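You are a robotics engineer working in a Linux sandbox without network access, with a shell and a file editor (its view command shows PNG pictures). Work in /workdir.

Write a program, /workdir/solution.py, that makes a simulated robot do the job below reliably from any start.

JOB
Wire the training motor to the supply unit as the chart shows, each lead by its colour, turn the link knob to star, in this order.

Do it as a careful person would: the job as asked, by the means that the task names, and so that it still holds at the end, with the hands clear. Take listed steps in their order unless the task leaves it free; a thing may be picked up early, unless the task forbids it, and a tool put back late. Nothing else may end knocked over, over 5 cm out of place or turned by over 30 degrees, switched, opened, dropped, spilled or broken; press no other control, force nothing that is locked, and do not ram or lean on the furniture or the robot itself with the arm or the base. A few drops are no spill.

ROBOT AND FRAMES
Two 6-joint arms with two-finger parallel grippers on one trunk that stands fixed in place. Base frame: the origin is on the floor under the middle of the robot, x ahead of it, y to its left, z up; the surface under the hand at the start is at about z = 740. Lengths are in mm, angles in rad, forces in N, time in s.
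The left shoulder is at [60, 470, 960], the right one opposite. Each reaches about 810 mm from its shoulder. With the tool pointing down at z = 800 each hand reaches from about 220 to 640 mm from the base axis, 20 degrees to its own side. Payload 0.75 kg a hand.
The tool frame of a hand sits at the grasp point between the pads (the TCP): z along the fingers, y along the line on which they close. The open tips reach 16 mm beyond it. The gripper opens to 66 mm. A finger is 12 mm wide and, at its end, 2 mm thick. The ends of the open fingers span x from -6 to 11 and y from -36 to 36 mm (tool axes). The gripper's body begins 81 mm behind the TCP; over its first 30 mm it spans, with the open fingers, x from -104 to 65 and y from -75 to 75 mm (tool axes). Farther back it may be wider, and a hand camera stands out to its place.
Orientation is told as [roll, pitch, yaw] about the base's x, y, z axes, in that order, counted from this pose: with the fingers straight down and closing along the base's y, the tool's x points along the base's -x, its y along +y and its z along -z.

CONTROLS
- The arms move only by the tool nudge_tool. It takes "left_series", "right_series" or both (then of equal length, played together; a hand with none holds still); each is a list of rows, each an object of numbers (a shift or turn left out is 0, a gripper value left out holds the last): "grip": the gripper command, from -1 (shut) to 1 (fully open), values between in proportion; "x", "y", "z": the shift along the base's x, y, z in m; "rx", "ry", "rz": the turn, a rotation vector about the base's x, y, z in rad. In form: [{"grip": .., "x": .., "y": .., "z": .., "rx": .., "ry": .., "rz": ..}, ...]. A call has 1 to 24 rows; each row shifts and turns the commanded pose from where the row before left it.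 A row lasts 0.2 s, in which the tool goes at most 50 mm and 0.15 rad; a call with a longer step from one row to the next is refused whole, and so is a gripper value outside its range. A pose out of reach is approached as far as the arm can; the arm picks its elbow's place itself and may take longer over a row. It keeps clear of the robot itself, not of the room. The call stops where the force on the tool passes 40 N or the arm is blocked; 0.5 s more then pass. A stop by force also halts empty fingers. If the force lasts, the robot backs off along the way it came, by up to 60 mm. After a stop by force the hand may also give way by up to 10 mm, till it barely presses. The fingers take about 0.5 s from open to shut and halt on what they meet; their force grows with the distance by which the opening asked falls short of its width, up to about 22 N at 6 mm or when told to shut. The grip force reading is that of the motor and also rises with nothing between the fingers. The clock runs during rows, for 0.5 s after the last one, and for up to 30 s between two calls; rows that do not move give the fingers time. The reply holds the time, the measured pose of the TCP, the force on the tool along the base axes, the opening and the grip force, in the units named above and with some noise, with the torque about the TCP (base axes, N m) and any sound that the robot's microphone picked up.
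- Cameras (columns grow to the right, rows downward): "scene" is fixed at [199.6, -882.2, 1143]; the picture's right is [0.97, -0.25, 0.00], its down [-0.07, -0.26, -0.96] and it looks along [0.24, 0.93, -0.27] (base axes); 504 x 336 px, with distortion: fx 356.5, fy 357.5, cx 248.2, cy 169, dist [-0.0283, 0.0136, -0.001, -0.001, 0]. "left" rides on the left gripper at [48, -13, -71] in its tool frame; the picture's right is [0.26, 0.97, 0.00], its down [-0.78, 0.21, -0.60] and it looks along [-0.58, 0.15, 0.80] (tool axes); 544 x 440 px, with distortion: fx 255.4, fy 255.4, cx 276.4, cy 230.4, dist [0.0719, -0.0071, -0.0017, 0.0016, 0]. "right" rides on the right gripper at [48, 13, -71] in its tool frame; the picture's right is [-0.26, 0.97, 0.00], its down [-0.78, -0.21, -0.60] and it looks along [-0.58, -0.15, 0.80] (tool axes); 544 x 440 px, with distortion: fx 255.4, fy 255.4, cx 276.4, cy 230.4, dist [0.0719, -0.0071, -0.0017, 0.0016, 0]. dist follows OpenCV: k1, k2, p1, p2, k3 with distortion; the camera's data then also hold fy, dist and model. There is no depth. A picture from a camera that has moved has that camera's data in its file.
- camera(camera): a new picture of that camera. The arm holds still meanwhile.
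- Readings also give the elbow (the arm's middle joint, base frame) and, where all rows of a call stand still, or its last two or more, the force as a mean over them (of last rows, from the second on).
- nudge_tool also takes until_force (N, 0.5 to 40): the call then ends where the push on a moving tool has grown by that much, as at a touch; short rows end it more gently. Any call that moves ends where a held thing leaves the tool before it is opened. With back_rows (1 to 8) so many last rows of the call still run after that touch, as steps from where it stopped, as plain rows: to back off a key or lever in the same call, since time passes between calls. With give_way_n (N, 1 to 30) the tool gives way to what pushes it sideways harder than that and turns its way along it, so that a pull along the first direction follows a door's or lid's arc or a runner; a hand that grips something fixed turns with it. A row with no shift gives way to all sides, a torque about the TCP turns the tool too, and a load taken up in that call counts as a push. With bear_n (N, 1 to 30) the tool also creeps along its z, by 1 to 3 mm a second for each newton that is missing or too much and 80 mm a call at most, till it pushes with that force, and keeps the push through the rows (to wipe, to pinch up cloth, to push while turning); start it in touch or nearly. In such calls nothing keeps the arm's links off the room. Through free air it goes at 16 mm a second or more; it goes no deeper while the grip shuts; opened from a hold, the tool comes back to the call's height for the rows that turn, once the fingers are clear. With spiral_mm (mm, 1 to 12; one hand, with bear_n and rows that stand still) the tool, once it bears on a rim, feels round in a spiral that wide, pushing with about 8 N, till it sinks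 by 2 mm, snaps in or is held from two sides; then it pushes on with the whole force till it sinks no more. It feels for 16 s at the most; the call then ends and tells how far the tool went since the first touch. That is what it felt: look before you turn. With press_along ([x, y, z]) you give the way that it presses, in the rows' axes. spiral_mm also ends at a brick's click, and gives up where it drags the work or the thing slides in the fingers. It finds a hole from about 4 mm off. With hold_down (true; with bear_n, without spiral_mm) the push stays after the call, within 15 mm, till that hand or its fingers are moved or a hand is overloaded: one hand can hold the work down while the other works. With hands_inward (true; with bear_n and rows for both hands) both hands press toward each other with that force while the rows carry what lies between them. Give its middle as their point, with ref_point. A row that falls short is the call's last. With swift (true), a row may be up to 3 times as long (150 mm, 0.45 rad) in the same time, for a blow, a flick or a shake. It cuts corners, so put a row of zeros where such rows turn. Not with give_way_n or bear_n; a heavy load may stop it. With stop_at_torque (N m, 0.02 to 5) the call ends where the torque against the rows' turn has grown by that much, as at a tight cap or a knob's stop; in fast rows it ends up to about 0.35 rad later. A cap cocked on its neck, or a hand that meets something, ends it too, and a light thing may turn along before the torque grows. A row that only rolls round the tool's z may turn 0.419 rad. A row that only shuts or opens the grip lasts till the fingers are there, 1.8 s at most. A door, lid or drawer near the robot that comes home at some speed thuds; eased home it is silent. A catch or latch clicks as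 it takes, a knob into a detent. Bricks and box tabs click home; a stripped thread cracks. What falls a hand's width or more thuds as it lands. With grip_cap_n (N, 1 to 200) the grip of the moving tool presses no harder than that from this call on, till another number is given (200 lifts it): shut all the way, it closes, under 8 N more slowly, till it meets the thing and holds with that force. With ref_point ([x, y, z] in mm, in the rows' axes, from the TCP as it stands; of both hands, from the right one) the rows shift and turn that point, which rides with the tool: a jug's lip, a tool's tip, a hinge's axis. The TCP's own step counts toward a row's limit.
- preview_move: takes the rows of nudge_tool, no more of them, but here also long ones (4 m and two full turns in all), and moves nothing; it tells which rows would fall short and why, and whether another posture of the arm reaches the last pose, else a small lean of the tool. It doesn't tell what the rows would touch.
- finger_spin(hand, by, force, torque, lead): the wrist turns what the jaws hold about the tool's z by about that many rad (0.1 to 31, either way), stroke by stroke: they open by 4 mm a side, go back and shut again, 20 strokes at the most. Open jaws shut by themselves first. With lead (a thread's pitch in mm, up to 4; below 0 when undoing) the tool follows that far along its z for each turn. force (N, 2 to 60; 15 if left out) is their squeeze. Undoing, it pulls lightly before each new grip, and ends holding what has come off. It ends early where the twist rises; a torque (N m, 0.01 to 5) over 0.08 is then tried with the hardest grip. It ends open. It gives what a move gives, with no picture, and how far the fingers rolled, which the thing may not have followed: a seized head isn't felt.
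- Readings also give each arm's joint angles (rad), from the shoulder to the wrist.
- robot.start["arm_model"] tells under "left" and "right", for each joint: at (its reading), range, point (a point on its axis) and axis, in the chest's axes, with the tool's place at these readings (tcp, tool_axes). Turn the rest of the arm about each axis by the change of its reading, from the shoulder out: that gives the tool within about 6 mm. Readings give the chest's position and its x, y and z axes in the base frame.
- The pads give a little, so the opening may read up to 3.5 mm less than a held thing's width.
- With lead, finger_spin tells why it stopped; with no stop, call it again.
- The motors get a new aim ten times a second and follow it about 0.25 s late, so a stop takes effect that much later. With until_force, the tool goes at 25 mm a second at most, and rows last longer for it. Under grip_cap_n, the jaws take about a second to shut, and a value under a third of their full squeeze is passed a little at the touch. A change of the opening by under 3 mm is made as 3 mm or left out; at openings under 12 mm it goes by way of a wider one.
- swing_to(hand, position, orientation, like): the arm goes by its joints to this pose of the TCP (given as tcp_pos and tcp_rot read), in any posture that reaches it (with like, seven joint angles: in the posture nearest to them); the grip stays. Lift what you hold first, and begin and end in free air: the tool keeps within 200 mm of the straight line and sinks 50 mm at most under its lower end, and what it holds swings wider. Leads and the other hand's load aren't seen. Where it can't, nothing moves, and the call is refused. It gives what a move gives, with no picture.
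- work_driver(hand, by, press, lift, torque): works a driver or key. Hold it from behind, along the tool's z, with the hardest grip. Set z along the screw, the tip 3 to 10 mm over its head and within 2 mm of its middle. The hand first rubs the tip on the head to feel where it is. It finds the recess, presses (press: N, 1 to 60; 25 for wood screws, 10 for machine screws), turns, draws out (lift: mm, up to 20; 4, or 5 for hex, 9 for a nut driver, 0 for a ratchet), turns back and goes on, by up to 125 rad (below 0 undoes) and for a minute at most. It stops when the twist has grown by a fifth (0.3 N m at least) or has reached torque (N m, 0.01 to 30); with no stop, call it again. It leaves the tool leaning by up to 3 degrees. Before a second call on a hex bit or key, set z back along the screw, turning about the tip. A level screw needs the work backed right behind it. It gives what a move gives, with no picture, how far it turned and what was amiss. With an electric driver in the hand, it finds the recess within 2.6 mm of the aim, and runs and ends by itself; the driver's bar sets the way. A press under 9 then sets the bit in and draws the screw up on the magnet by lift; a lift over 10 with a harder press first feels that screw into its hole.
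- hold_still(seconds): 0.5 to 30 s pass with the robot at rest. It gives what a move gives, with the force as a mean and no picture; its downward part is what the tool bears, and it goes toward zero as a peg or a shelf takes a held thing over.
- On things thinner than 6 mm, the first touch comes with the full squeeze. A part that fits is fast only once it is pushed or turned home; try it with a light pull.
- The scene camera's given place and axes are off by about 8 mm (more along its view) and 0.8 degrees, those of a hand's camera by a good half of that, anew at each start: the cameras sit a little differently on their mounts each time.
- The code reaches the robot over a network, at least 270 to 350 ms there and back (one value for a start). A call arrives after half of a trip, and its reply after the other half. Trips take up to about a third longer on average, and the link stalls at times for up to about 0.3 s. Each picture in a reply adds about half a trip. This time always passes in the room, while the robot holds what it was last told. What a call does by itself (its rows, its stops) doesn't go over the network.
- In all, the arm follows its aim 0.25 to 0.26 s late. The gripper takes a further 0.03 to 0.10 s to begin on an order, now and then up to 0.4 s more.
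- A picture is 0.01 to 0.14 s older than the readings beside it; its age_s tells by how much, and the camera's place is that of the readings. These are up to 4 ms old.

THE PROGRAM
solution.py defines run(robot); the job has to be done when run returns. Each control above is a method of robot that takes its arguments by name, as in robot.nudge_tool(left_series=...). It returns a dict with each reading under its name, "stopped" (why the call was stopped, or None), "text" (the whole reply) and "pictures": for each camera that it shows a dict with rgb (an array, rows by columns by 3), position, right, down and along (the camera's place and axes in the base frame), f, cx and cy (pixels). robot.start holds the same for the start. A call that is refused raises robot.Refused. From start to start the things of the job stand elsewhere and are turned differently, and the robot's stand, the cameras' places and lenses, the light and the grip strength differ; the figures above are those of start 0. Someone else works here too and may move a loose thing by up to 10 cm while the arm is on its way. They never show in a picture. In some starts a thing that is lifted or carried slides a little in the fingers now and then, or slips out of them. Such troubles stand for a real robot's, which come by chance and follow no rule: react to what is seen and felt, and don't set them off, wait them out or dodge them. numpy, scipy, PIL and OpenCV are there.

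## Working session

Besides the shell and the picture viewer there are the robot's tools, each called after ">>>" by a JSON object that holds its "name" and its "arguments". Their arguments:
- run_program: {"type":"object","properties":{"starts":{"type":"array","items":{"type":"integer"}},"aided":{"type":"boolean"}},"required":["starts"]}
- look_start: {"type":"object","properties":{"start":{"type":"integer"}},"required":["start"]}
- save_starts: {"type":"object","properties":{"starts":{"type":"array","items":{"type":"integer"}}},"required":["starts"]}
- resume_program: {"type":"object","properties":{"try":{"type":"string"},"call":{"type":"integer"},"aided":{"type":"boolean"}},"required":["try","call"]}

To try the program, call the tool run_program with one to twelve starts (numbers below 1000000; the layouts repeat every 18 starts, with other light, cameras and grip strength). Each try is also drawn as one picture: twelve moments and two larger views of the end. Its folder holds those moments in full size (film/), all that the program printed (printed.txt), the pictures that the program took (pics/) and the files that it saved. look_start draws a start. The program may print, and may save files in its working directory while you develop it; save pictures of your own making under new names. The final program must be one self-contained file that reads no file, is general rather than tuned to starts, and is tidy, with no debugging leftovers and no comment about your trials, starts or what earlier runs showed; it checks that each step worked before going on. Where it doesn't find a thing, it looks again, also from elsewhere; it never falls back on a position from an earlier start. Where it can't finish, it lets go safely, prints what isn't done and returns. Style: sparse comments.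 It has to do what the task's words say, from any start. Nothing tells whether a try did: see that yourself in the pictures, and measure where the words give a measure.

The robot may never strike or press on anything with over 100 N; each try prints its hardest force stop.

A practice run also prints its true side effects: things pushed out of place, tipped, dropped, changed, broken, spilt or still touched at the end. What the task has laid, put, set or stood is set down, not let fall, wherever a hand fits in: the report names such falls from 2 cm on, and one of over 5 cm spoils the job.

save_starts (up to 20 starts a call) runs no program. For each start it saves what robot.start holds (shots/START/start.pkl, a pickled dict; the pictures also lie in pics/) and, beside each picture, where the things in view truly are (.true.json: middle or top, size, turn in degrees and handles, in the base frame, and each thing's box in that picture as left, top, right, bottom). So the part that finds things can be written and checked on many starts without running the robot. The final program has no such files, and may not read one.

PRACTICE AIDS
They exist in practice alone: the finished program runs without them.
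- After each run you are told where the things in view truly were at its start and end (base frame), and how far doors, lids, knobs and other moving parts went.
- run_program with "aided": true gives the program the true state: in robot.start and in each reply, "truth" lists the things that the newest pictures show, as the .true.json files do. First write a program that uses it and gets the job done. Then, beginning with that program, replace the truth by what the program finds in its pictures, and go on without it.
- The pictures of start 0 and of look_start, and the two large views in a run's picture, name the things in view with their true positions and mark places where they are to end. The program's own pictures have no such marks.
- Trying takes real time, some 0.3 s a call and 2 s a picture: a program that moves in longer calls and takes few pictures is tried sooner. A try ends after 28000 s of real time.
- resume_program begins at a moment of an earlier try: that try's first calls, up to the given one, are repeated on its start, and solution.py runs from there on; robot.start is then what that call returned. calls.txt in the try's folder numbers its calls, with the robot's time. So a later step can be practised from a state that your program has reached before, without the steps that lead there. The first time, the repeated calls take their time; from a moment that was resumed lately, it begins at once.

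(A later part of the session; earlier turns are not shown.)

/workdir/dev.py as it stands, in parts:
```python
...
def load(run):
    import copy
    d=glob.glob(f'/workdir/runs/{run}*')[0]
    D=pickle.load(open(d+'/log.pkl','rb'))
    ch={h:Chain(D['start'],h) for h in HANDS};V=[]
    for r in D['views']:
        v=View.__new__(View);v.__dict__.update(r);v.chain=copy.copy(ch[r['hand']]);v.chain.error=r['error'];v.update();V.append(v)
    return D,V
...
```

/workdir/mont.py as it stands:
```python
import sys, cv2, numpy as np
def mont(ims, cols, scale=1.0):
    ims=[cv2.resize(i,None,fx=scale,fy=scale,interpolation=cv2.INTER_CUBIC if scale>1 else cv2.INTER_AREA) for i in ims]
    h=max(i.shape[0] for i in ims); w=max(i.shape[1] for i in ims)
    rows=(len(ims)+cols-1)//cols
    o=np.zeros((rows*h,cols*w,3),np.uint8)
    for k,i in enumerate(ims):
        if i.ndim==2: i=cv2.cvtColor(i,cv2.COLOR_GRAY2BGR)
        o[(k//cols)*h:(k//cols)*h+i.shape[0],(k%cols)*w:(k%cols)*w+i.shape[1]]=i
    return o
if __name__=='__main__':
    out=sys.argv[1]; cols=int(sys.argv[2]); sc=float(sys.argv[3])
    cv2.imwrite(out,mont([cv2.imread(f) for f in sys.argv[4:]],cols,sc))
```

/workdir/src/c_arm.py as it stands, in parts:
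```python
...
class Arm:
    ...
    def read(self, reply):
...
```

```bash
cd /workdir; for d in runs/015*; do echo $d; grep -E "TASK|TROUBLE|MISSED|SEATED|STOP|loose|put down|ring|hold|grasp|near \[" $d/log.txt | cut -c1-170; done
```

```text
runs/015_start10
[62] loose brown[ 434 -199]1.61 brown[386 303]1.57 black[489 300]1.62 black[ 469 -207]1.44 grey[356 -38]1.49 grey[407 460]1.26 blue[ 439 -102]1.65 blue[383 388]1.57 green
[62] TASK green supply left 15.0 [353.52 270.46 749.45]
[64] grasp 0.39 (array([-4. ,  0. , -2.8]), array([15.,  0.]), 26)
[67] near [352.49 270.89 748.51] 5.72 [-0.85  1.9 ] 1.0 1.0 T[352 276 746] e[0.4 2.9 2.4]
[74] hold 11.9 1.0 [2.25 0.57 2.11] 3.68 T[487 144 785] e[2.4 3.8 2.1]
[74] ring None roll 0.0 486.91
[94] MISSED
[105] hold 11.9 1.0 [-0.29 -0.33 -0.87] -1.03 T[486 142 788] e[3.2 4.5 1.8]
[105] ring [ 0.   -0.03  0.37] roll 0.0 494.99
[123] MISSED
[135] hold 11.9 1.0 [-0.46  0.26 -0.14] 0.41 T[484 141 786] e[3.4 3.9 2.3]
[135] ring [ 0.   -0.21  0.15] roll 0.0 493.23
[146] MISSED
[151] hold 11.9 1.0 [ 0.07 -0.23 -0.13] 0.0 T[485 144 788] e[2.7 4.  1.7]
[151] ring None roll 0.0 492.9
[162] MISSED
[167] hold 11.9 1.0 [ 0.01 -0.09  0.08] 0.23 T[486 143 788] e[3.5 3.7 2. ]
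[167] ring [ 0.   -0.26  0.7 ] roll 0.0 494.32
[187] MISSED
[199] hold 11.9 1.0 [-0.26  0.22 -0.62] -0.3 T[486 142 789] e[2.9 4.5 1.2]
[199] ring [ 0.   -0.11  0.41] roll -0.0 493.14
[210] MISSED
[213] TROUBLE the green plug does not go into the supply's socket
[215] put down [410.38 149.85 751.2 ] 11.9
[217] TASK blue supply left 15.0 [383.76 388.23 750.26]
[220] grasp 2.22 (array([-4. ,  0. , -1.2]), array([15.,  0.]), 26)
[223] near [382.72 389.12 748.3 ] 5.18 [-2.51  1.45] 0.9 0.87 T[382 394 747] e[-0.1  3.1  0.9]
[230] hold 11.9 1.0 [1.19 0.39 0.52] 0.76 T[484 183 784] e[3.  3.9 2.5]
[230] ring [ 0.   -0.21  0.46] roll -0.0 462.96
[248] MISSED
[259] hold 11.9 1.0 [-0.12 -0.44 -1.42] -0.88 T[485 183 788] e[3.4 3.6 2.1]
[259] ring [ 0.   -0.17  0.35] roll -0.0 462.34
[278] MISSED
[289] hold 11.9 1.0 [-0.09 -0.1  -0.02] 0.7 T[487 183 789] e[2.9 3.7 1.2]
[289] ring [-0.    0.07  0.3 ] roll -0.0 462.23
[300] MISSED
[305] hold 11.9 1.0 [-0.03  0.01  0.07] 0.26 T[485 184 788] e[3.1 4.  1.6]
[305] ring None roll -0.0 462.95
[316] MISSED
[321] hold 11.9 1.0 [ 0.16 -0.08 -0.1 ] 0.18 T[486 182 789] e[3.8 4.1 1.8]
[321] ring [ 0.   -0.06  0.55] roll 0.0 464.46
[341] MISSED
[351] STOP stopped in row 5 (left hand): the force on the tool passed its limit at 40 N (the readings are from after the stop); the commanded pose is now the measured one
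[353] hold 12.6 1.0 [ 3.2  -1.45 -7.85] -8.49 T[513 191 791] e[3.7 4.3 0.8]
[355] hold 11.9 1.0 [ 5.54 -0.18 -3.38] -2.43 T[476 172 788] e[1.5 3.6 2.9]
[357] hold 11.9 1.0 [ 0.61  0.09 -0.42] -0.4 T[487 180 788] e[1.7 4.5 2.6]
[357] ring [-0.    0.15  0.31] roll 0.0 427.54
[368] MISSED
[371] TROUBLE the blue plug does not go into the supply's socket
[373] put down [414.59 218.63 755.72] 11.9
[375] TASK grey supply left 15.0 [407.48 460.49 748.88]
[379] grasp 0.39 (array([-4. ,  0. , -2.8]), array([15.,  0.]), 26)
[383] near [405.46 458.23 750.69] 7.4 [-2.8   0.52] 0.74 0.86 T[407 465 746] e[0.3 1.  4.3]
[390] hold 11.9 0.93 [ 2.93  0.2  -0.14] 2.74 T[487 224 783] e[1.4 3.4 3.1]
[390] ring [ 0.   -0.35  0.18] roll 0.0 438.22
[408] MISSED
[419] hold 11.9 0.91 [-0.21 -0.1  -0.06] 0.76 T[486 223 788] e[2.1 3.6 2.1]
[419] ring [ 0.   -0.28  0.5 ] roll 0.0 443.98
[439] MISSED
[451] hold 11.9 0.93 [-0.18  0.02  0.5 ] 1.07 T[487 224 787] e[1.6 3.6 2.6]
[451] ring [ 0.   -0.25  0.42] roll 0.0 448.45
[462] MISSED
[467] hold 11.9 0.93 [ 0.12 -0.15 -0.12] 0.18 T[488 223 788] e[1.8 4.1 2.2]
[467] ring [ 0.   -0.04  0.6 ] roll 0.0 452.79
[478] MISSED
[483] hold 11.9 0.91 [ 0.07 -0.05 -0.07] -0.07 T[487 223 788] e[2.  3.7 2.3]
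[483] ring [ 0.   -0.02  0.52] roll 0.0 452.21
[503] MISSED
[515] hold 11.9 0.94 [-0.65 -0.47 -4.51] -5.76 T[486 223 786] e[2.4 4.1 2.8]
[515] ring [ 0.   -0.37  0.4 ] roll 0.0 452.61
[526] MISSED
[529] TROUBLE the grey plug does not go into the supply's socket
[531] put down [335.56 224.26 751.06] 11.9
[533] TASK black supply left 15.0 [489.76 300.09 748.05]
[536] grasp 1.84 (array([-4. ,  0. , -2.8]), array([15., -8.]), 18)
[539] near [488.47 300.86 747.85] 5.36 [0.23 0.51] 1.0 1.0 T[489 305 746] e[-0.2  3.8  1.9]
[546] hold 11.9 1.0 [0.96 0.52 1.81] 1.38 T[486 262 791] e[2.4 3.7 1.6]
[546] ring [ 0.   -0.28  0.49] roll -0.0 418.71
[564] MISSED
[575] hold 11.9 1.0 [-0.3  -0.32 -1.1 ] -1.21 T[485 263 788] e[2.5 4.2 1.1]
[575] ring [ 0.   -0.23  0.39] roll -0.0 421.17
[595] MISSED
[606] hold 11.9 1.0 [-0.11 -0.14 -1.7 ] -1.85 T[485 263 788] e[3.3 4.2 1.2]
[606] ring [ 0.   -0.28  0.42] roll 0.0 417.52
[626] MISSED
[636] STOP stopped in row 4 (left hand): the force on the tool passed its limit at 40 N (the readings are from after the stop); the commanded pose is now the measured one
[637] STOP stopped in row 3 (left hand): the force on the tool passed its limit at 40 N (the readings are from after the stop); the commanded pose is now the measured one
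[637] TROUBLE the left hand met something on its way
[638] STOP stopped in row 3 (left hand): the force on the tool passed its limit at 40 N (the readings are from after the stop); the commanded pose is now the measured one
runs/015_start8
[62] loose brown[393 211]1.67 brown[ 400 -297]1.65 black[ 477 -269]1.60 black[500 238]1.55 grey[317 133]1.64 grey[ 356 -374]1.62 blue[440 247]1.65 blue[ 433 -261]1.63 gre
[62] TASK green supply left 15.0 [451.31 103.37 748.54]
[64] grasp 2.21 (array([-4. ,  0. , -1.2]), array([15.,  0.]), 26)
[67] near [451.08 103.55 749.7 ] 7.42 [-1.59  0.89] 0.97 0.93 T[447 108 746] e[3.3 3.5 3.5]
[74] hold 12.0 0.98 [1.63 0.35 0.93] 3.85 T[488  -8 790] e[4.5 2.8 2.2]
[74] ring [-0.    0.18  0.09] roll -24.0 544.91
[90] STOP stopped in row 3 (left hand): the arm was blocked; the commanded pose is now the measured one
[91] STOP stopped in row 3 (left hand): the arm was blocked; the commanded pose is now the measured one
[92] STOP stopped in row 3 (left hand): the force on the tool passed its limit at 40 N (the readings are from after the stop); the commanded pose is now the measured one
[93] STOP stopped in row 3 (left hand): the force on the tool passed its limit at 40 N (the readings are from after the stop); the commanded pose is now the measured one
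[93] MISSED
[103] STOP stopped in row 4 (left hand): the force on the tool passed its limit at 40 N (the readings are from after the stop); the commanded pose is now the measured one
[105] hold 12.0 0.98 [ 0.6  -1.05 -7.45] -5.95 T[515   1 789] e[3.8 3.  3.1]
[106] STOP stopped in row 4 (left hand): the held thing left the tool; the commanded pose is now the measured one
[106] TROUBLE the left hand met something on its way
[108] put down [413.75 -24.87 751.44] 0.0
[110] TASK blue supply left 15.0 [440.73 247.85 748.87]
[113] grasp 0.43 (array([-4. ,  0. , -2.8]), array([15.,  0.]), 26)
[116] near [440.89 248.43 748.71] 6.13 [-0.19  2.33] 0.97 0.97 T[437 253 746] e[4.  3.4 2.7]
[123] hold 12.0 0.98 [ 0.97 -0.13  2.22] 3.28 T[486  34 789] e[4.8 2.8 1.7]
[123] ring [ 0.   -0.05  0.29] roll -12.0 536.59
[140] STOP stopped in row 3 (left hand): the arm was blocked; the commanded pose is now the measured one
[141] STOP stopped in row 3 (left hand): the force on the tool passed its limit at 40 N (the readings are from after the stop); the commanded pose is now the measured one
[142] STOP stopped in row 3 (left hand): the arm was blocked; the commanded pose is now the measured one
[142] MISSED
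[152] STOP stopped in row 4 (left hand): the force on the tool passed its limit at 40 N (the readings are from after the stop); the commanded pose is now the measured one
[153] STOP stopped in row 3 (left hand): the force on the tool passed its limit at 40 N (the readings are from after the stop); the commanded pose is now the measured one
[153] TROUBLE the left hand met something on its way
[154] STOP stopped in row 5 (left hand): the force on the tool passed its limit at 40 N (the readings are from after the stop); the commanded pose is now the measured one
```

```bash
cd /workdir && for d in runs/013_start8 runs/015_start8 runs/015_start10; do echo $d; ls -l --time-style=full-iso $d | awk '{print $7,$9}' | cut -c1-8,19- | tr '\n' ' '; echo; ls $d/pics | grep -c png; done; sed -n '/TASK green/,/MISSED/p' runs/015_start10/log.txt | cut -c1-150 | head -40; sed -n '/TASK green/,/TROUBLE/p' runs/015_start8/log.txt | cut -c1-150 | head -40
```

```text
runs/013_start8
  00:00:00 calls.txt 09:42:19 film 00:00:00 film.png 09:41:59 log.pkl 09:41:50 log.txt 09:41:47 pics 09:31:41 printed.txt 09:31:40 solution.py 
50
runs/015_start8
  00:00:00 calls.txt 10:15:03 film 00:00:00 film.png 10:14:41 log.pkl 10:14:41 log.txt 10:14:06 pics 10:14:41 printed.txt 10:05:00 solution.py 
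40
runs/015_start10
  00:00:00 calls.txt 10:45:49 film 00:00:00 film.png 10:44:45 log.pkl 10:44:45 log.txt 10:43:41 pics 10:44:45 printed.txt 10:05:00 solution.py 
83
[62] TASK green supply left 15.0 [353.52 270.46 749.45]
[64] view 28 above green
[64] grasp 0.39 (array([-4. ,  0. , -2.8]), array([15.,  0.]), 26)
[67] view 29 near green
[67] near [352.49 270.89 748.51] 5.72 [-0.85  1.9 ] 1.0 1.0 T[352 276 746] e[0.4 2.9 2.4]
[70]   down [-0.3  -0.22  0.1 ] [-0.2 -1.2  2.9]
[71] shut 11.9 [-1.94 -0.   14.01] 15.18 T[350 276 747] e[1.8 2.9 1.4]
[74] view 30 held green
[74] hold 11.9 1.0 [2.25 0.57 2.11] 3.68 T[487 144 785] e[2.4 3.8 2.1]
[74] ring None roll 0.0 486.91
[75]   in 12 [-0.34 -0.55  0.13] T[495 148 795] e[2.4 4.2 2.5]
[76]   in 7 [0.36 0.13 0.17] T[499 149 792] e[3.1 4.4 2.5]
[77]   in 3 [-0.12  0.35 -0.57] T[502 150 789] e[2.9 4.2 2.5]
[78]   in 0 [ 0.44 -0.98 -0.02] T[505 149 788] e[2.8 4.1 2.3]
[79]   in -2.5 [ 0.43 -1.04  1.86] T[507 149 788] e[2.8 4.3 2.6]
[80]   slide 4 [3.99 0.31 0.5 ] [-9.   3.6  1.3] T[509 150 789] e[2.4 4.4 1.7]
[81]   slide 7 [5.55 0.36 0.84] [-12.6   3.5  -0.7] T[510 150 789] e[2.9 4.6 2.1]
[82]   slide 9 [6.75 0.47 0.72] [-13.4   3.7  -1. ] T[511 151 789] e[3.1 3.7 2. ]
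[83]   slide 10 [8.86 0.55 0.93] [-10.9   1.3  -1.6] T[513 151 789] e[3.3 3.8 2.1]
[84]   slide 11 [10.53  0.72  0.91] [-15.8   4.5  -2.7] T[515 151 789] e[2.9 4.  2.1]
[85]   slide 12 [10.63  0.63  0.83] [-19.9   5.2   1.5] T[515 151 789] e[3.  3.9 2. ]
[86]   push 15 [11.53  0.48  0.85] [-5.7 -7.1 -2.6]  T[516 151 789] e[2.9 3.9 2. ]
[87]   push 18 [11.49  0.52  0.93] [-14.5  -2.8  -4.6]  T[516 151 789] e[2.9 4.  2. ]
[88]   push 21 [11.6   0.5   0.89] [-11.2  -6.1  -4.1]  T[516 151 789] e[3.  4.1 2. ]
[89]   push 23 [11.74  0.5   1.01] [-21.   -2.1  -4. ]  T[516 151 789] e[3.1 4.1 2. ]
[90]   push 25 [11.89  0.43  1.09] [-16.8  -5.1  -4.1]  T[516 151 789] e[3.3 4.2 2.1]
[91]   push 27 [12.22  0.23  1.28] [-23.   -1.3  -3.9]  T[516 151 789] e[3.6 4.1 2.2]
[92]   push 29 [12.19  0.29  1.43] [-31.1   2.1  -5.9]  T[516 151 789] e[3.6 4.2 2.3]
[93]   push 31 [12.42  0.12  1.65] [-27.5  -2.8  -4.8]  T[516 151 789] e[3.8 4.2 2.4]
[94] MISSED
[62] TASK green supply left 15.0 [451.31 103.37 748.54]
[64] view 28 above green
[64] grasp 2.21 (array([-4. ,  0. , -1.2]), array([15.,  0.]), 26)
[67] view 29 near green
[67] near [451.08 103.55 749.7 ] 7.42 [-1.59  0.89] 0.97 0.93 T[447 108 746] e[3.3 3.5 3.5]
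[70]   down [ 0.4  -0.07  0.14] [ 11.4 -12.4  -4.3]
[71] shut 12.0 [-1.43  0.   15.81] 14.88 T[448 108 747] e[2.7 3.5 2.5]
[74] view 30 held green
[74] hold 12.0 0.98 [1.63 0.35 0.93] 3.85 T[488  -8 790] e[4.5 2.8 2.2]
[74] ring [-0.    0.18  0.09] roll -24.0 544.91
[75]   in 12 [-1.21 -0.21 -3.65] T[494   2 792] e[4.6 2.9 2.3]
[76]   in 7 [-1.   -0.48  2.39] T[499   1 795] e[3.7 2.8 2.2]
[77]   in 3 [0.3  0.31 0.8 ] T[503   1 791] e[4.1 2.8 2.1]
[78]   in 0 [-0.36 -0.01 -1.09] T[505   0 787] e[3.8 2.9 2.6]
[79]   in -2.5 [-0.76  0.11 -0.56] T[506   0 786] e[4.4 2.9 2.7]
[80]   slide 4 [ 1.76 -1.11 -1.62] [-9.   4.2  3.2] T[506   0 787] e[5.  2.1 2. ]
[81]   slide 7 [ 1.74 -1.19 -1.6 ] [-11.4   2.7   3.3] T[506   0 787] e[4.9 2.  2. ]
[82]   slide 9 [6.34 0.24 0.99] [-14.    5.1   0.9] T[511   1 789] e[4.5 2.3 2.5]
[83]   slide 10 [8.64 0.37 1.24] [-16.    3.9  -1.6] T[513   1 789] e[4.8 2.5 2.7]
[84]   slide 11 [10.38  0.42  1.6 ] [-18.7   7.6  -1. ] T[515   1 789] e[4.6 2.7 3. ]
[85]   slide 12 [10.69  0.4   1.59] [-20.7   8.1   0.3] T[515   1 789] e[4.9 2.7 3. ]
[86]   push 15 [10.78  0.35  1.68] [-19.6   3.8  -3.5]  T[515   1 789] e[5.  2.7 3.1]
[87]   push 18 [10.72  0.29  1.85] [-25.4   7.1  -5.7]  T[515   1 789] e[4.9 2.7 3.2]
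[88]   push 21 [11.08  0.21  2.14] [-25.6   5.4  -3.7]  T[515   1 789] e[5.3 2.7 3.3]
[89]   push 23 [11.17  0.08  2.27] [-21.4  -0.3  -3.6]  T[515   1 789] e[5.4 2.7 3.4]
[90] STOP stopped in row 3 (left hand): the arm was blocked; the commanded pose is now the measured one
[90]   push 25 [10.9   0.33  1.73] [ 4.4 -3.6  2.7]  T[515   1 789] e[5.1 3.  2.8]
[91] STOP stopped in row 3 (left hand): the arm was blocked; the commanded pose is now the measured one
[91]   push 27 [11.08  0.44  2.62] [ 3.8 -2.7  0.9]  T[515   1 789] e[5.3 3.3 3.6]
[92] STOP stopped in row 3 (left hand): the force on the tool passed its limit at 40 N (the readings are from after the stop); the commanded pose is n
[92]   push 29 [11.37  0.46  3.12] [ 4.  -2.4  1.8]  T[515   1 789] e[5.6 3.4 3.9]
[93] STOP stopped in row 3 (left hand): the force on the tool passed its limit at 40 N (the readings are from after the stop); the commanded pose is n
[93]   push 31 [12.15  0.58  4.05] [ 2.5 -1.7  0.6]  T[515   1 789] e[6.4 3.6 4.6]
[93] MISSED
[94] view 31 missed green
[103] STOP stopped in row 4 (left hand): the force on the tool passed its limit at 40 N (the readings are from after the stop); the commanded pose is 
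[105] view 32 held green
[105] hold 12.0 0.98 [ 0.6  -1.05 -7.45] -5.95 T[515   1 789] e[3.8 3.  3.1]
[106] STOP stopped in row 4 (left hand): the held thing left the tool; the commanded pose is now the measured one
[106] TROUBLE the left hand met something on its way
```

```bash
cd /workdir && cat > t29.py <<'EOF'
exec(open('dev.py').read())
import re
def row(D,i,col):
    o=D['calls'][i-1][2]; T=o.get('truth',[])
    P=[t for t in T if t['name']==col+' plug' and t['centre'][2]>770]
    if not P: return ''
    t=P[0]; c=np.array(t['centre']); e=min([u for u in T if u['name']==col+' lead'][0]['corners'],key=lambda q:np.linalg.norm(q-c))
    return f"{i}:{c.astype(int)} d{(c-e).astype(int)} t{t['tilt']:.0f} y{t['yaw']:.0f} {t['foot_top_z']}"
for run,col,idx in (('013_start8','green',(80,84,86,87,88,90,94)),('013_start8','grey',(146,150,151,152,153,154,160)),('015_start8','green',(74,79,82,85,89,93,103)),('015_start8','blue',(123,128,133,139,142)),('015_start10','green',(74,79,82,85,93,105,113,122,175,186)),('015_start10','blue',(230,240,247,259,277)),('015_start10','grey',(390,400,407)),('015_start10','black',(546,556,563,594,625))):
    D=pickle.load(open(f'runs/{run}/log.pkl','rb')); print(run,col)
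    for i in idx: print('   ',row(D,i,col),D['calls'][i-1][2].get('left_moment'))
EOF
python t29.py
```

```text
013_start8 green
    80:[506   1 790] d[32  1  2] t93 y-76 [780.0, 799.0] [0.0, -0.07, 0.09]
    84:[507   0 788] d[32  0  2] t93 y-77 [778.0, 797.0] [-0.08, 0.11, 0.08]
    86:[511   0 787] d[32  0  1] t92 y-81 [778.0, 796.0] [-0.23, 0.2, -0.05]
    87:[516   0 789] d[32 -1  0] t88 y-97 [780.0, 797.0] [-0.09, 0.3, 0.01]
    88:[518   0 789] d[32 -1 -1] t88 y-99 [780.0, 797.0] [-0.17, 0.33, 0.02]
    90:[518   0 789] d[32 -1 -1] t88 y-97 [780.0, 797.0] [0.2, -0.03, 0.02]
    94:[518   0 788] d[32  0  1] t91 y-87 [780.0, 796.0] None
013_start8 grey
    146:[503  80 791] d[32  0  0] t90 y28 [784.0, 798.0] [-0.06, -0.05, 0.03]
    150:[507  80 789] d[32  0  1] t90 y63 [782.0, 795.0] [-0.17, 0.06, 0.07]
    151:[510  80 788] d[32 -1  0] t90 y65 [781.0, 795.0] [-0.01, 0.49, -0.01]
    152:[516  80 788] d[32 -1  0] t90 y121 [782.0, 795.0] [-0.25, 0.28, -0.13]
    153:[517  80 788] d[31 -1  0] t90 y120 [781.0, 795.0] [-0.25, 0.2, 0.07]
    154:[522  80 788] d[32 -1 -1] t89 y127 [781.0, 795.0] [-0.18, 0.09, -0.05]
    160:[522  80 788] d[32  0  0] t89 y119 [781.0, 795.0] None
015_start8 green
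    74:[488  -8 790] d[32  1  1] t91 y-87 [781.0, 798.0] None
    79:[506   0 786] d[32 -1 -2] t88 y-95 [777.0, 796.0] [-0.02, -0.1, 0.01]
    82:[511   1 789] d[32  0 -1] t88 y-96 [779.0, 798.0] [0.05, 0.28, -0.02]
    85:[515   1 789] d[32 -1 -1] t87 y-98 [779.0, 799.0] [-0.08, 0.02, 0.05]
    89:[515   1 789] d[32 -2 -1] t87 y-99 [779.0, 798.0] [-0.31, 0.41, 0.08]
    93:[515   1 789] d[32 -3 -2] t87 y-102 [779.0, 799.0] [0.11, -0.08, 0.21]
    103:[515   1 789] d[32 -3 -2] t87 y-102 [779.0, 799.0] [-0.04, -0.18, 0.11]
015_start8 blue
    123:[486  34 789] d[32  0  1] t91 y-86 [781.0, 796.0] None
    128:[506  39 788] d[32  0 -1] t88 y-100 [780.0, 797.0] [0.02, -0.12, -0.05]
    133:[515  40 789] d[32  0 -1] t88 y-102 [780.0, 798.0] [-0.24, 0.02, 0.14]
    139:[516  40 789] d[32 -1 -1] t87 y-105 [780.0, 798.0] [-0.48, 0.26, 0.04]
    142:[516  41 789] d[32 -1 -2] t87 y-109 [780.0, 798.0] [0.12, -0.08, 0.15]
015_start10 green
    74:[487 144 785] d[32  0  1] t92 y13 [777.0, 792.0] None
    79:[507 149 788] d[32  0 -1] t89 y-178 [781.0, 795.0] [0.08, 0.14, 0.1]
    82:[511 151 789] d[32  0  0] t89 y176 [782.0, 796.0] [-0.07, 0.12, 0.0]
    85:[515 151 789] d[32 -1 -1] t88 y170 [781.0, 796.0] [-0.08, 0.0, -0.06]
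    93:[516 151 789] d[32 -2 -1] t88 y144 [781.0, 796.0] [-0.24, 0.7, 0.2]
    105:[486 142 788] d[32  0 -1] t88 y-166 [781.0, 795.0] None
    113:[515 150 788] d[32 -1 -1] t89 y-168 [782.0, 795.0] [-0.1, 0.01, -0.04]
    122:[517 151 789] d[32 -1 -1] t88 y146 [781.0, 796.0] [-0.49, 0.4, 0.18]
    175:[511 150 789] d[33 -1 -1] t88 y-162 [782.0, 796.0] [-0.09, 0.31, -0.12]
    186:[516 151 789] d[32 -1 -2] t86 y157 [781.0, 798.0] [-0.61, 0.34, 0.14]
015_start10 blue
    230:[484 183 784] d[ 80 -59  24] t89 y173 [777.0, 791.0] None
    240:[516 190 789] d[32 -1  0] t88 y169 [781.0, 796.0] [-0.21, 0.38, -0.04]
    247:[517 191 789] d[32  0 -1] t87 y159 [781.0, 797.0] [-0.22, 0.6, 0.17]
    259:[485 183 788] d[ 81 -58  31] t87 y179 [781.0, 796.0] None
    277:[516 190 789] d[32 -1 -2] t86 y173 [781.0, 797.0] [-0.52, 0.27, 0.0]
015_start10 grey
    390:[487 224 783] d[32  1  1] t92 y9 [776.0, 790.0] None
    400:[517 231 788] d[32  0  0] t89 y131 [781.0, 795.0] [-0.02, 0.62, 0.08]
    407:[518 231 789] d[32 -1 -1] t87 y147 [781.0, 796.0] [-0.36, 0.5, 0.22]
015_start10 black
    546:[486 262 791] d[32  0  0] t89 y-116 [784.0, 798.0] None
    556:[515 270 789] d[32  0 -1] t88 y-175 [781.0, 796.0] [-0.18, 0.22, 0.12]
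    563:[516 271 789] d[32 -1 -2] t87 y162 [781.0, 797.0] [-0.39, 0.15, 0.15]
    594:[515 271 789] d[32  0 -3] t86 y167 [781.0, 798.0] [-0.43, 0.07, 0.14]
    625:[514 271 790] d[31 -1 -3] t85 y163 [781.0, 799.0] [-0.22, 0.52, 0.21]
```

```bash
cd /workdir && ls && ls runs && wc -l src/*.py && cat src/c_arm.py
```

```text
build.py
dev.py
devhead.py
devtail.py
err0.py
exp_a.py
exp_head.py
exp_survey.py
fit1.py
kin0.py
lib0.py
mks0.py
mont.py
pics
runs
sfm.py
sfm2.py
shots
show.py
solution.py
src
start0
t1.py
t10.py
t11.py
t12.py
t13.py
t14.py
t15.py
t16.py
t17.py
t18.py
t19.py
t2.py
t20.py
t21.py
t22.py
t23.py
t24.py
t25.py
t26.py
t27.py
t28.py
t29.py
t3.py
t4.py
t5.py
t6.py
t7.py
t8.py
t9.py
v
002_start1
003_start0
004_start0
004_start11
005_start0
006_start0
007_start0
008_start0
009_start0
010_start0
010_start1
010_start2
010_start3
010_start4
010_start5
010_start6
010_start7
010_start8
011_start2
011_start8
012_start8
013_start8
014_start8
015_start10
015_start8
  169 src/a_base.py
  166 src/b_calib.py
  180 src/c_arm.py
  269 src/d_see.py
  189 src/e_plug.py
  176 src/f_site.py
  358 src/g_job.py
 1507 total


# Motion: true poses are turned into joint aims that allow for each joint's friction.

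PLAY = np.radians([0.25, 0.72, 0.45, 0.15, 0.12, 0.15])
SAG = np.radians([0.0, -0.5, -1.0, 0.0, 0.2, 0.0])
STIFFNESS = np.array([90.0, 170.0, 200.0, 45.0, 130.0, 30.0])
FULL_OPENING = 66.0
REACH = 588.0


def edge_points(corners):
    """Points along the edges of a solid that is given by its cross-sections, four corners each."""
    rings = np.reshape(corners, (-1, 4, 3))[:, [0, 1, 3, 2]]
    edges = [(a, b) for ring in rings for a, b in zip(ring, np.roll(ring, 1, 0))]
    edges += [(a, b) for low, high in zip(rings, rings[1:]) for a, b in zip(low, high)]
    return np.vstack([np.linspace(a, b, int(np.linalg.norm(b - a) / 7) + 2) for a, b in edges])


@functools.lru_cache
def hand_shape(opening):
    """Points on the fingers, their rail, the camera and the gripper's housing, in the tool's axes."""
    blocks = (((-105, -78), (-38, 22), (-75, 75)), ((-95, -66), (36, 66), (-30, 30)), ((-135, -83), (-110, -38), (-40, 40)))
    parts = [finger_corners(opening, side) for side in (1, -1)]
    parts += [[(x, y, z) for z, x, y in itertools.product(*block)] for block in blocks]
    return np.vstack([edge_points(part) for part in parts])


class Trouble(Exception):
    """A step that did not work."""


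class Arm:
    def __init__(self, robot, hand):
        self.robot, self.hand, self.side = robot, hand, 1 if hand == "left" else -1
        self.chain = Chain(robot.start, hand)
        self.play, self.aim, self.asked = np.zeros(6), None, None
        self.busy, self.held, self.heard = False, None, ""
        self.read(robot.start)

    def read(self, reply):
        joints = np.array(reply[self.hand + "_joint angles"])[JOINTS]
        p, _, points, axes = self.chain.links(joints)
        J = np.cross(axes, p - points).T
        self.q = joints + J.T @ np.linalg.solve(J @ J.T + 4e4 * np.eye(3), reply[self.hand + "_tcp_pos"] - p)
        self.force = np.array(reply[self.hand + "_contact_force"], float)
        self.opening = reply[self.hand + "_gripper_width"]
        self.heard += str(reply.get("heard", ""))
        self.reply = reply  #D

    @property
    def pose(self):
        return self.chain.true_pose(self.q)

    def stretch(self, p, R):
        """The distance from the shoulder to the wrist at this pose."""
        chain = self.chain
        return np.linalg.norm(p - R[:, 2] * np.linalg.norm(chain.tcp - chain.points[4]) - chain.points[1])

    def pulled_in(self, p, R):
        """The place moved toward the shoulder as far as it takes to reach it."""
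        for _ in range(40):
            if self.stretch(p, R) > REACH + 2:
                p = p + 2 * unit((self.chain.points[1] - p) * [1, 1, 0])
        return p

    def joints_for(self, p, R, near):
        q = self.chain.solve(p, R, near + self.chain.error[:6]) if self.stretch(p, R) < REACH + 12 else None
        if q is None or (q < self.chain.limits[:, 0] + 0.05).any() or (q > self.chain.limits[:, 1] - 0.05).any():
            raise Trouble(f"the {self.hand} arm cannot reach {np.round(p)}")
        return q - self.chain.error[:6]

    def posture(self, p, R):
        """The joints for a pose anywhere in reach, with the elbow up."""
        offset = p - self.chain.points[1]
        near = np.array([-self.side * np.arctan2(offset[1], offset[0]), 0.3, 1.2, 0, 1.5, 0])
        near[5] = np.angle(np.exp(1j * turn_between(self.chain.pose(near)[1], R) @ self.chain.links(near)[3][5]))
        return self.joints_for(p, R, near)

    def reaches(self, p, R):
        try:
            return self.stretch(p, R) <= REACH and self.posture(p, R) is not None
        except Trouble:
            return False

    def nudge(self, rows, **options):
        reply = self.robot.nudge_tool(**{self.hand + "_series": rows}, **options)
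        self.read(reply)
        if reply["stopped"]:
            self.aim, self.play = None, -SAG
            note("STOP", reply["stopped"])  #D
        return reply["stopped"]

    def rows_for(self, aims):
        poses = [self.chain.pose(aim) for aim in aims]
        rows = []
        for (p0, R0), (p1, R1) in zip(poses, poses[1:]):
            shift, twist = p1 - p0, turn_between(R0, R1)
            n = int(max(np.linalg.norm(shift) / 48, np.linalg.norm(twist) / 0.145)) + 1
            rows += [dict(zip(("x", "y", "z", "rx", "ry", "rz"), map(float, np.r_[shift / 1000, twist] / n)))] * n
        return rows

    def follow(self, path, **options):
        """Runs through a list of joint positions; returns why it stopped, or None."""
        last, play = self.q, self.play
        aims = [last + SAG + play]
        for q in path:
            play = np.clip(play + 15 * (q - last), -PLAY, PLAY)
            aims.append(q + SAG + play)
            last = q
        rows, before = self.rows_for(aims), self.q
        for k in range(0, len(rows), 24):
            stopped = self.nudge(rows[k:k + 24], **options)
            if stopped:
                return stopped
        slipped = (np.abs(self.q - before) > 0.003) & (np.abs(play) == PLAY)
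        self.play = np.where(slipped, play, np.clip(play + last - self.q, -PLAY, PLAY))
        return None

    def line(self, poses, step=35.0, start=None, slow=True):
        """Joint positions along straight lines through the poses, slowing toward the end."""
        path, q = [], self.q if start is None else start
        p0, R0 = self.chain.true_pose(q)
        for k, (p1, R1) in enumerate(poses):
            twist = turn_between(R0, R1)
            n = int(max(np.linalg.norm(p1 - p0) / step, np.linalg.norm(twist) / 0.13)) + 1
            shares = np.arange(1, n + 1) / n
            if slow and k == len(poses) - 1:
                shares = np.r_[shares[:-1], 1 - np.array([0.45, 0.15, 0]) / n]
            for s in shares:
                q = self.joints_for(p0 + s * (p1 - p0), turn(s * twist) @ R0, q)
                path.append(q)
            p0, R0 = p1, R1
        return path

    def sweep(self, start, goal):
        """Joint positions that take the tool straight between two postures and turn it as the joints allow."""
        (p0, R0), (p1, R1) = self.chain.true_pose(start), self.chain.true_pose(goal)
        n = int(max(np.linalg.norm(p1 - p0) / 44, np.abs(goal - start).max() / 0.13, np.linalg.norm(turn_between(R0, R1)) / 0.13)) + 1
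        path = []
        for share in np.arange(1, n + 1) / n:
            q = start + share * (goal - start)
            p, R = p0 + share * (p1 - p0), self.chain.true_pose(q)[1]
            path.append(self.joints_for(p, R, q) if self.stretch(p, R) < REACH + 10 else q)
        return path

    def push(self, point, way, force, R=None):
        """Bears on a point of the tool, each joint aimed ahead as far as its softness takes; with R, it slides on in that attitude."""
        start, q, play = self.q + SAG + self.play if self.aim is None else self.aim, self.q, 0
        if R is not None:
            p = self.pose[0] + self.pose[1] @ point - R @ point
            q = self.joints_for(p + 0.7 * way, R, self.q)
            play = np.clip(3 * (self.joints_for(p + 5 * way, R, q) - q), -PLAY, PLAY)
        p, R, points, axes = self.chain.links(q + self.chain.error[:6])
        torque = np.cross(axes, p + R @ point - points) @ way * force / 1000
        self.aim = q + SAG + play + torque / STIFFNESS
        return self.nudge(self.rows_for(np.linspace(start, self.aim, 4)))

    def ease(self):
        if self.aim is not None:
            start, self.aim, self.play = self.aim, None, np.zeros(6)
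            self.nudge(self.rows_for(np.linspace(start, self.q + SAG, 4)))

    def move(self, p, R, via=(), step=35.0, within=None, **options):
        stopped = self.follow(self.line([*via, (np.asarray(p, float), R)], step), **options)
        for _ in range(4 if within else 0):
            if stopped or np.linalg.norm(self.pose[0] - p) < within:
                break
            stopped = self.follow(self.line([(np.asarray(p, float), R)]), **options)
        return stopped

    def grip(self, opening, **options):
        if opening != self.asked:
            self.nudge([{"grip": float(np.clip(2 * opening / FULL_OPENING - 1, -1, 1))}], **options)
            self.asked = opening

    def look(self):
        reply = self.robot.camera(camera=self.hand)
        self.heard += str(reply.get("heard", ""))
        return View(reply["pictures"][self.hand], self.chain, self.q, self.opening)
```

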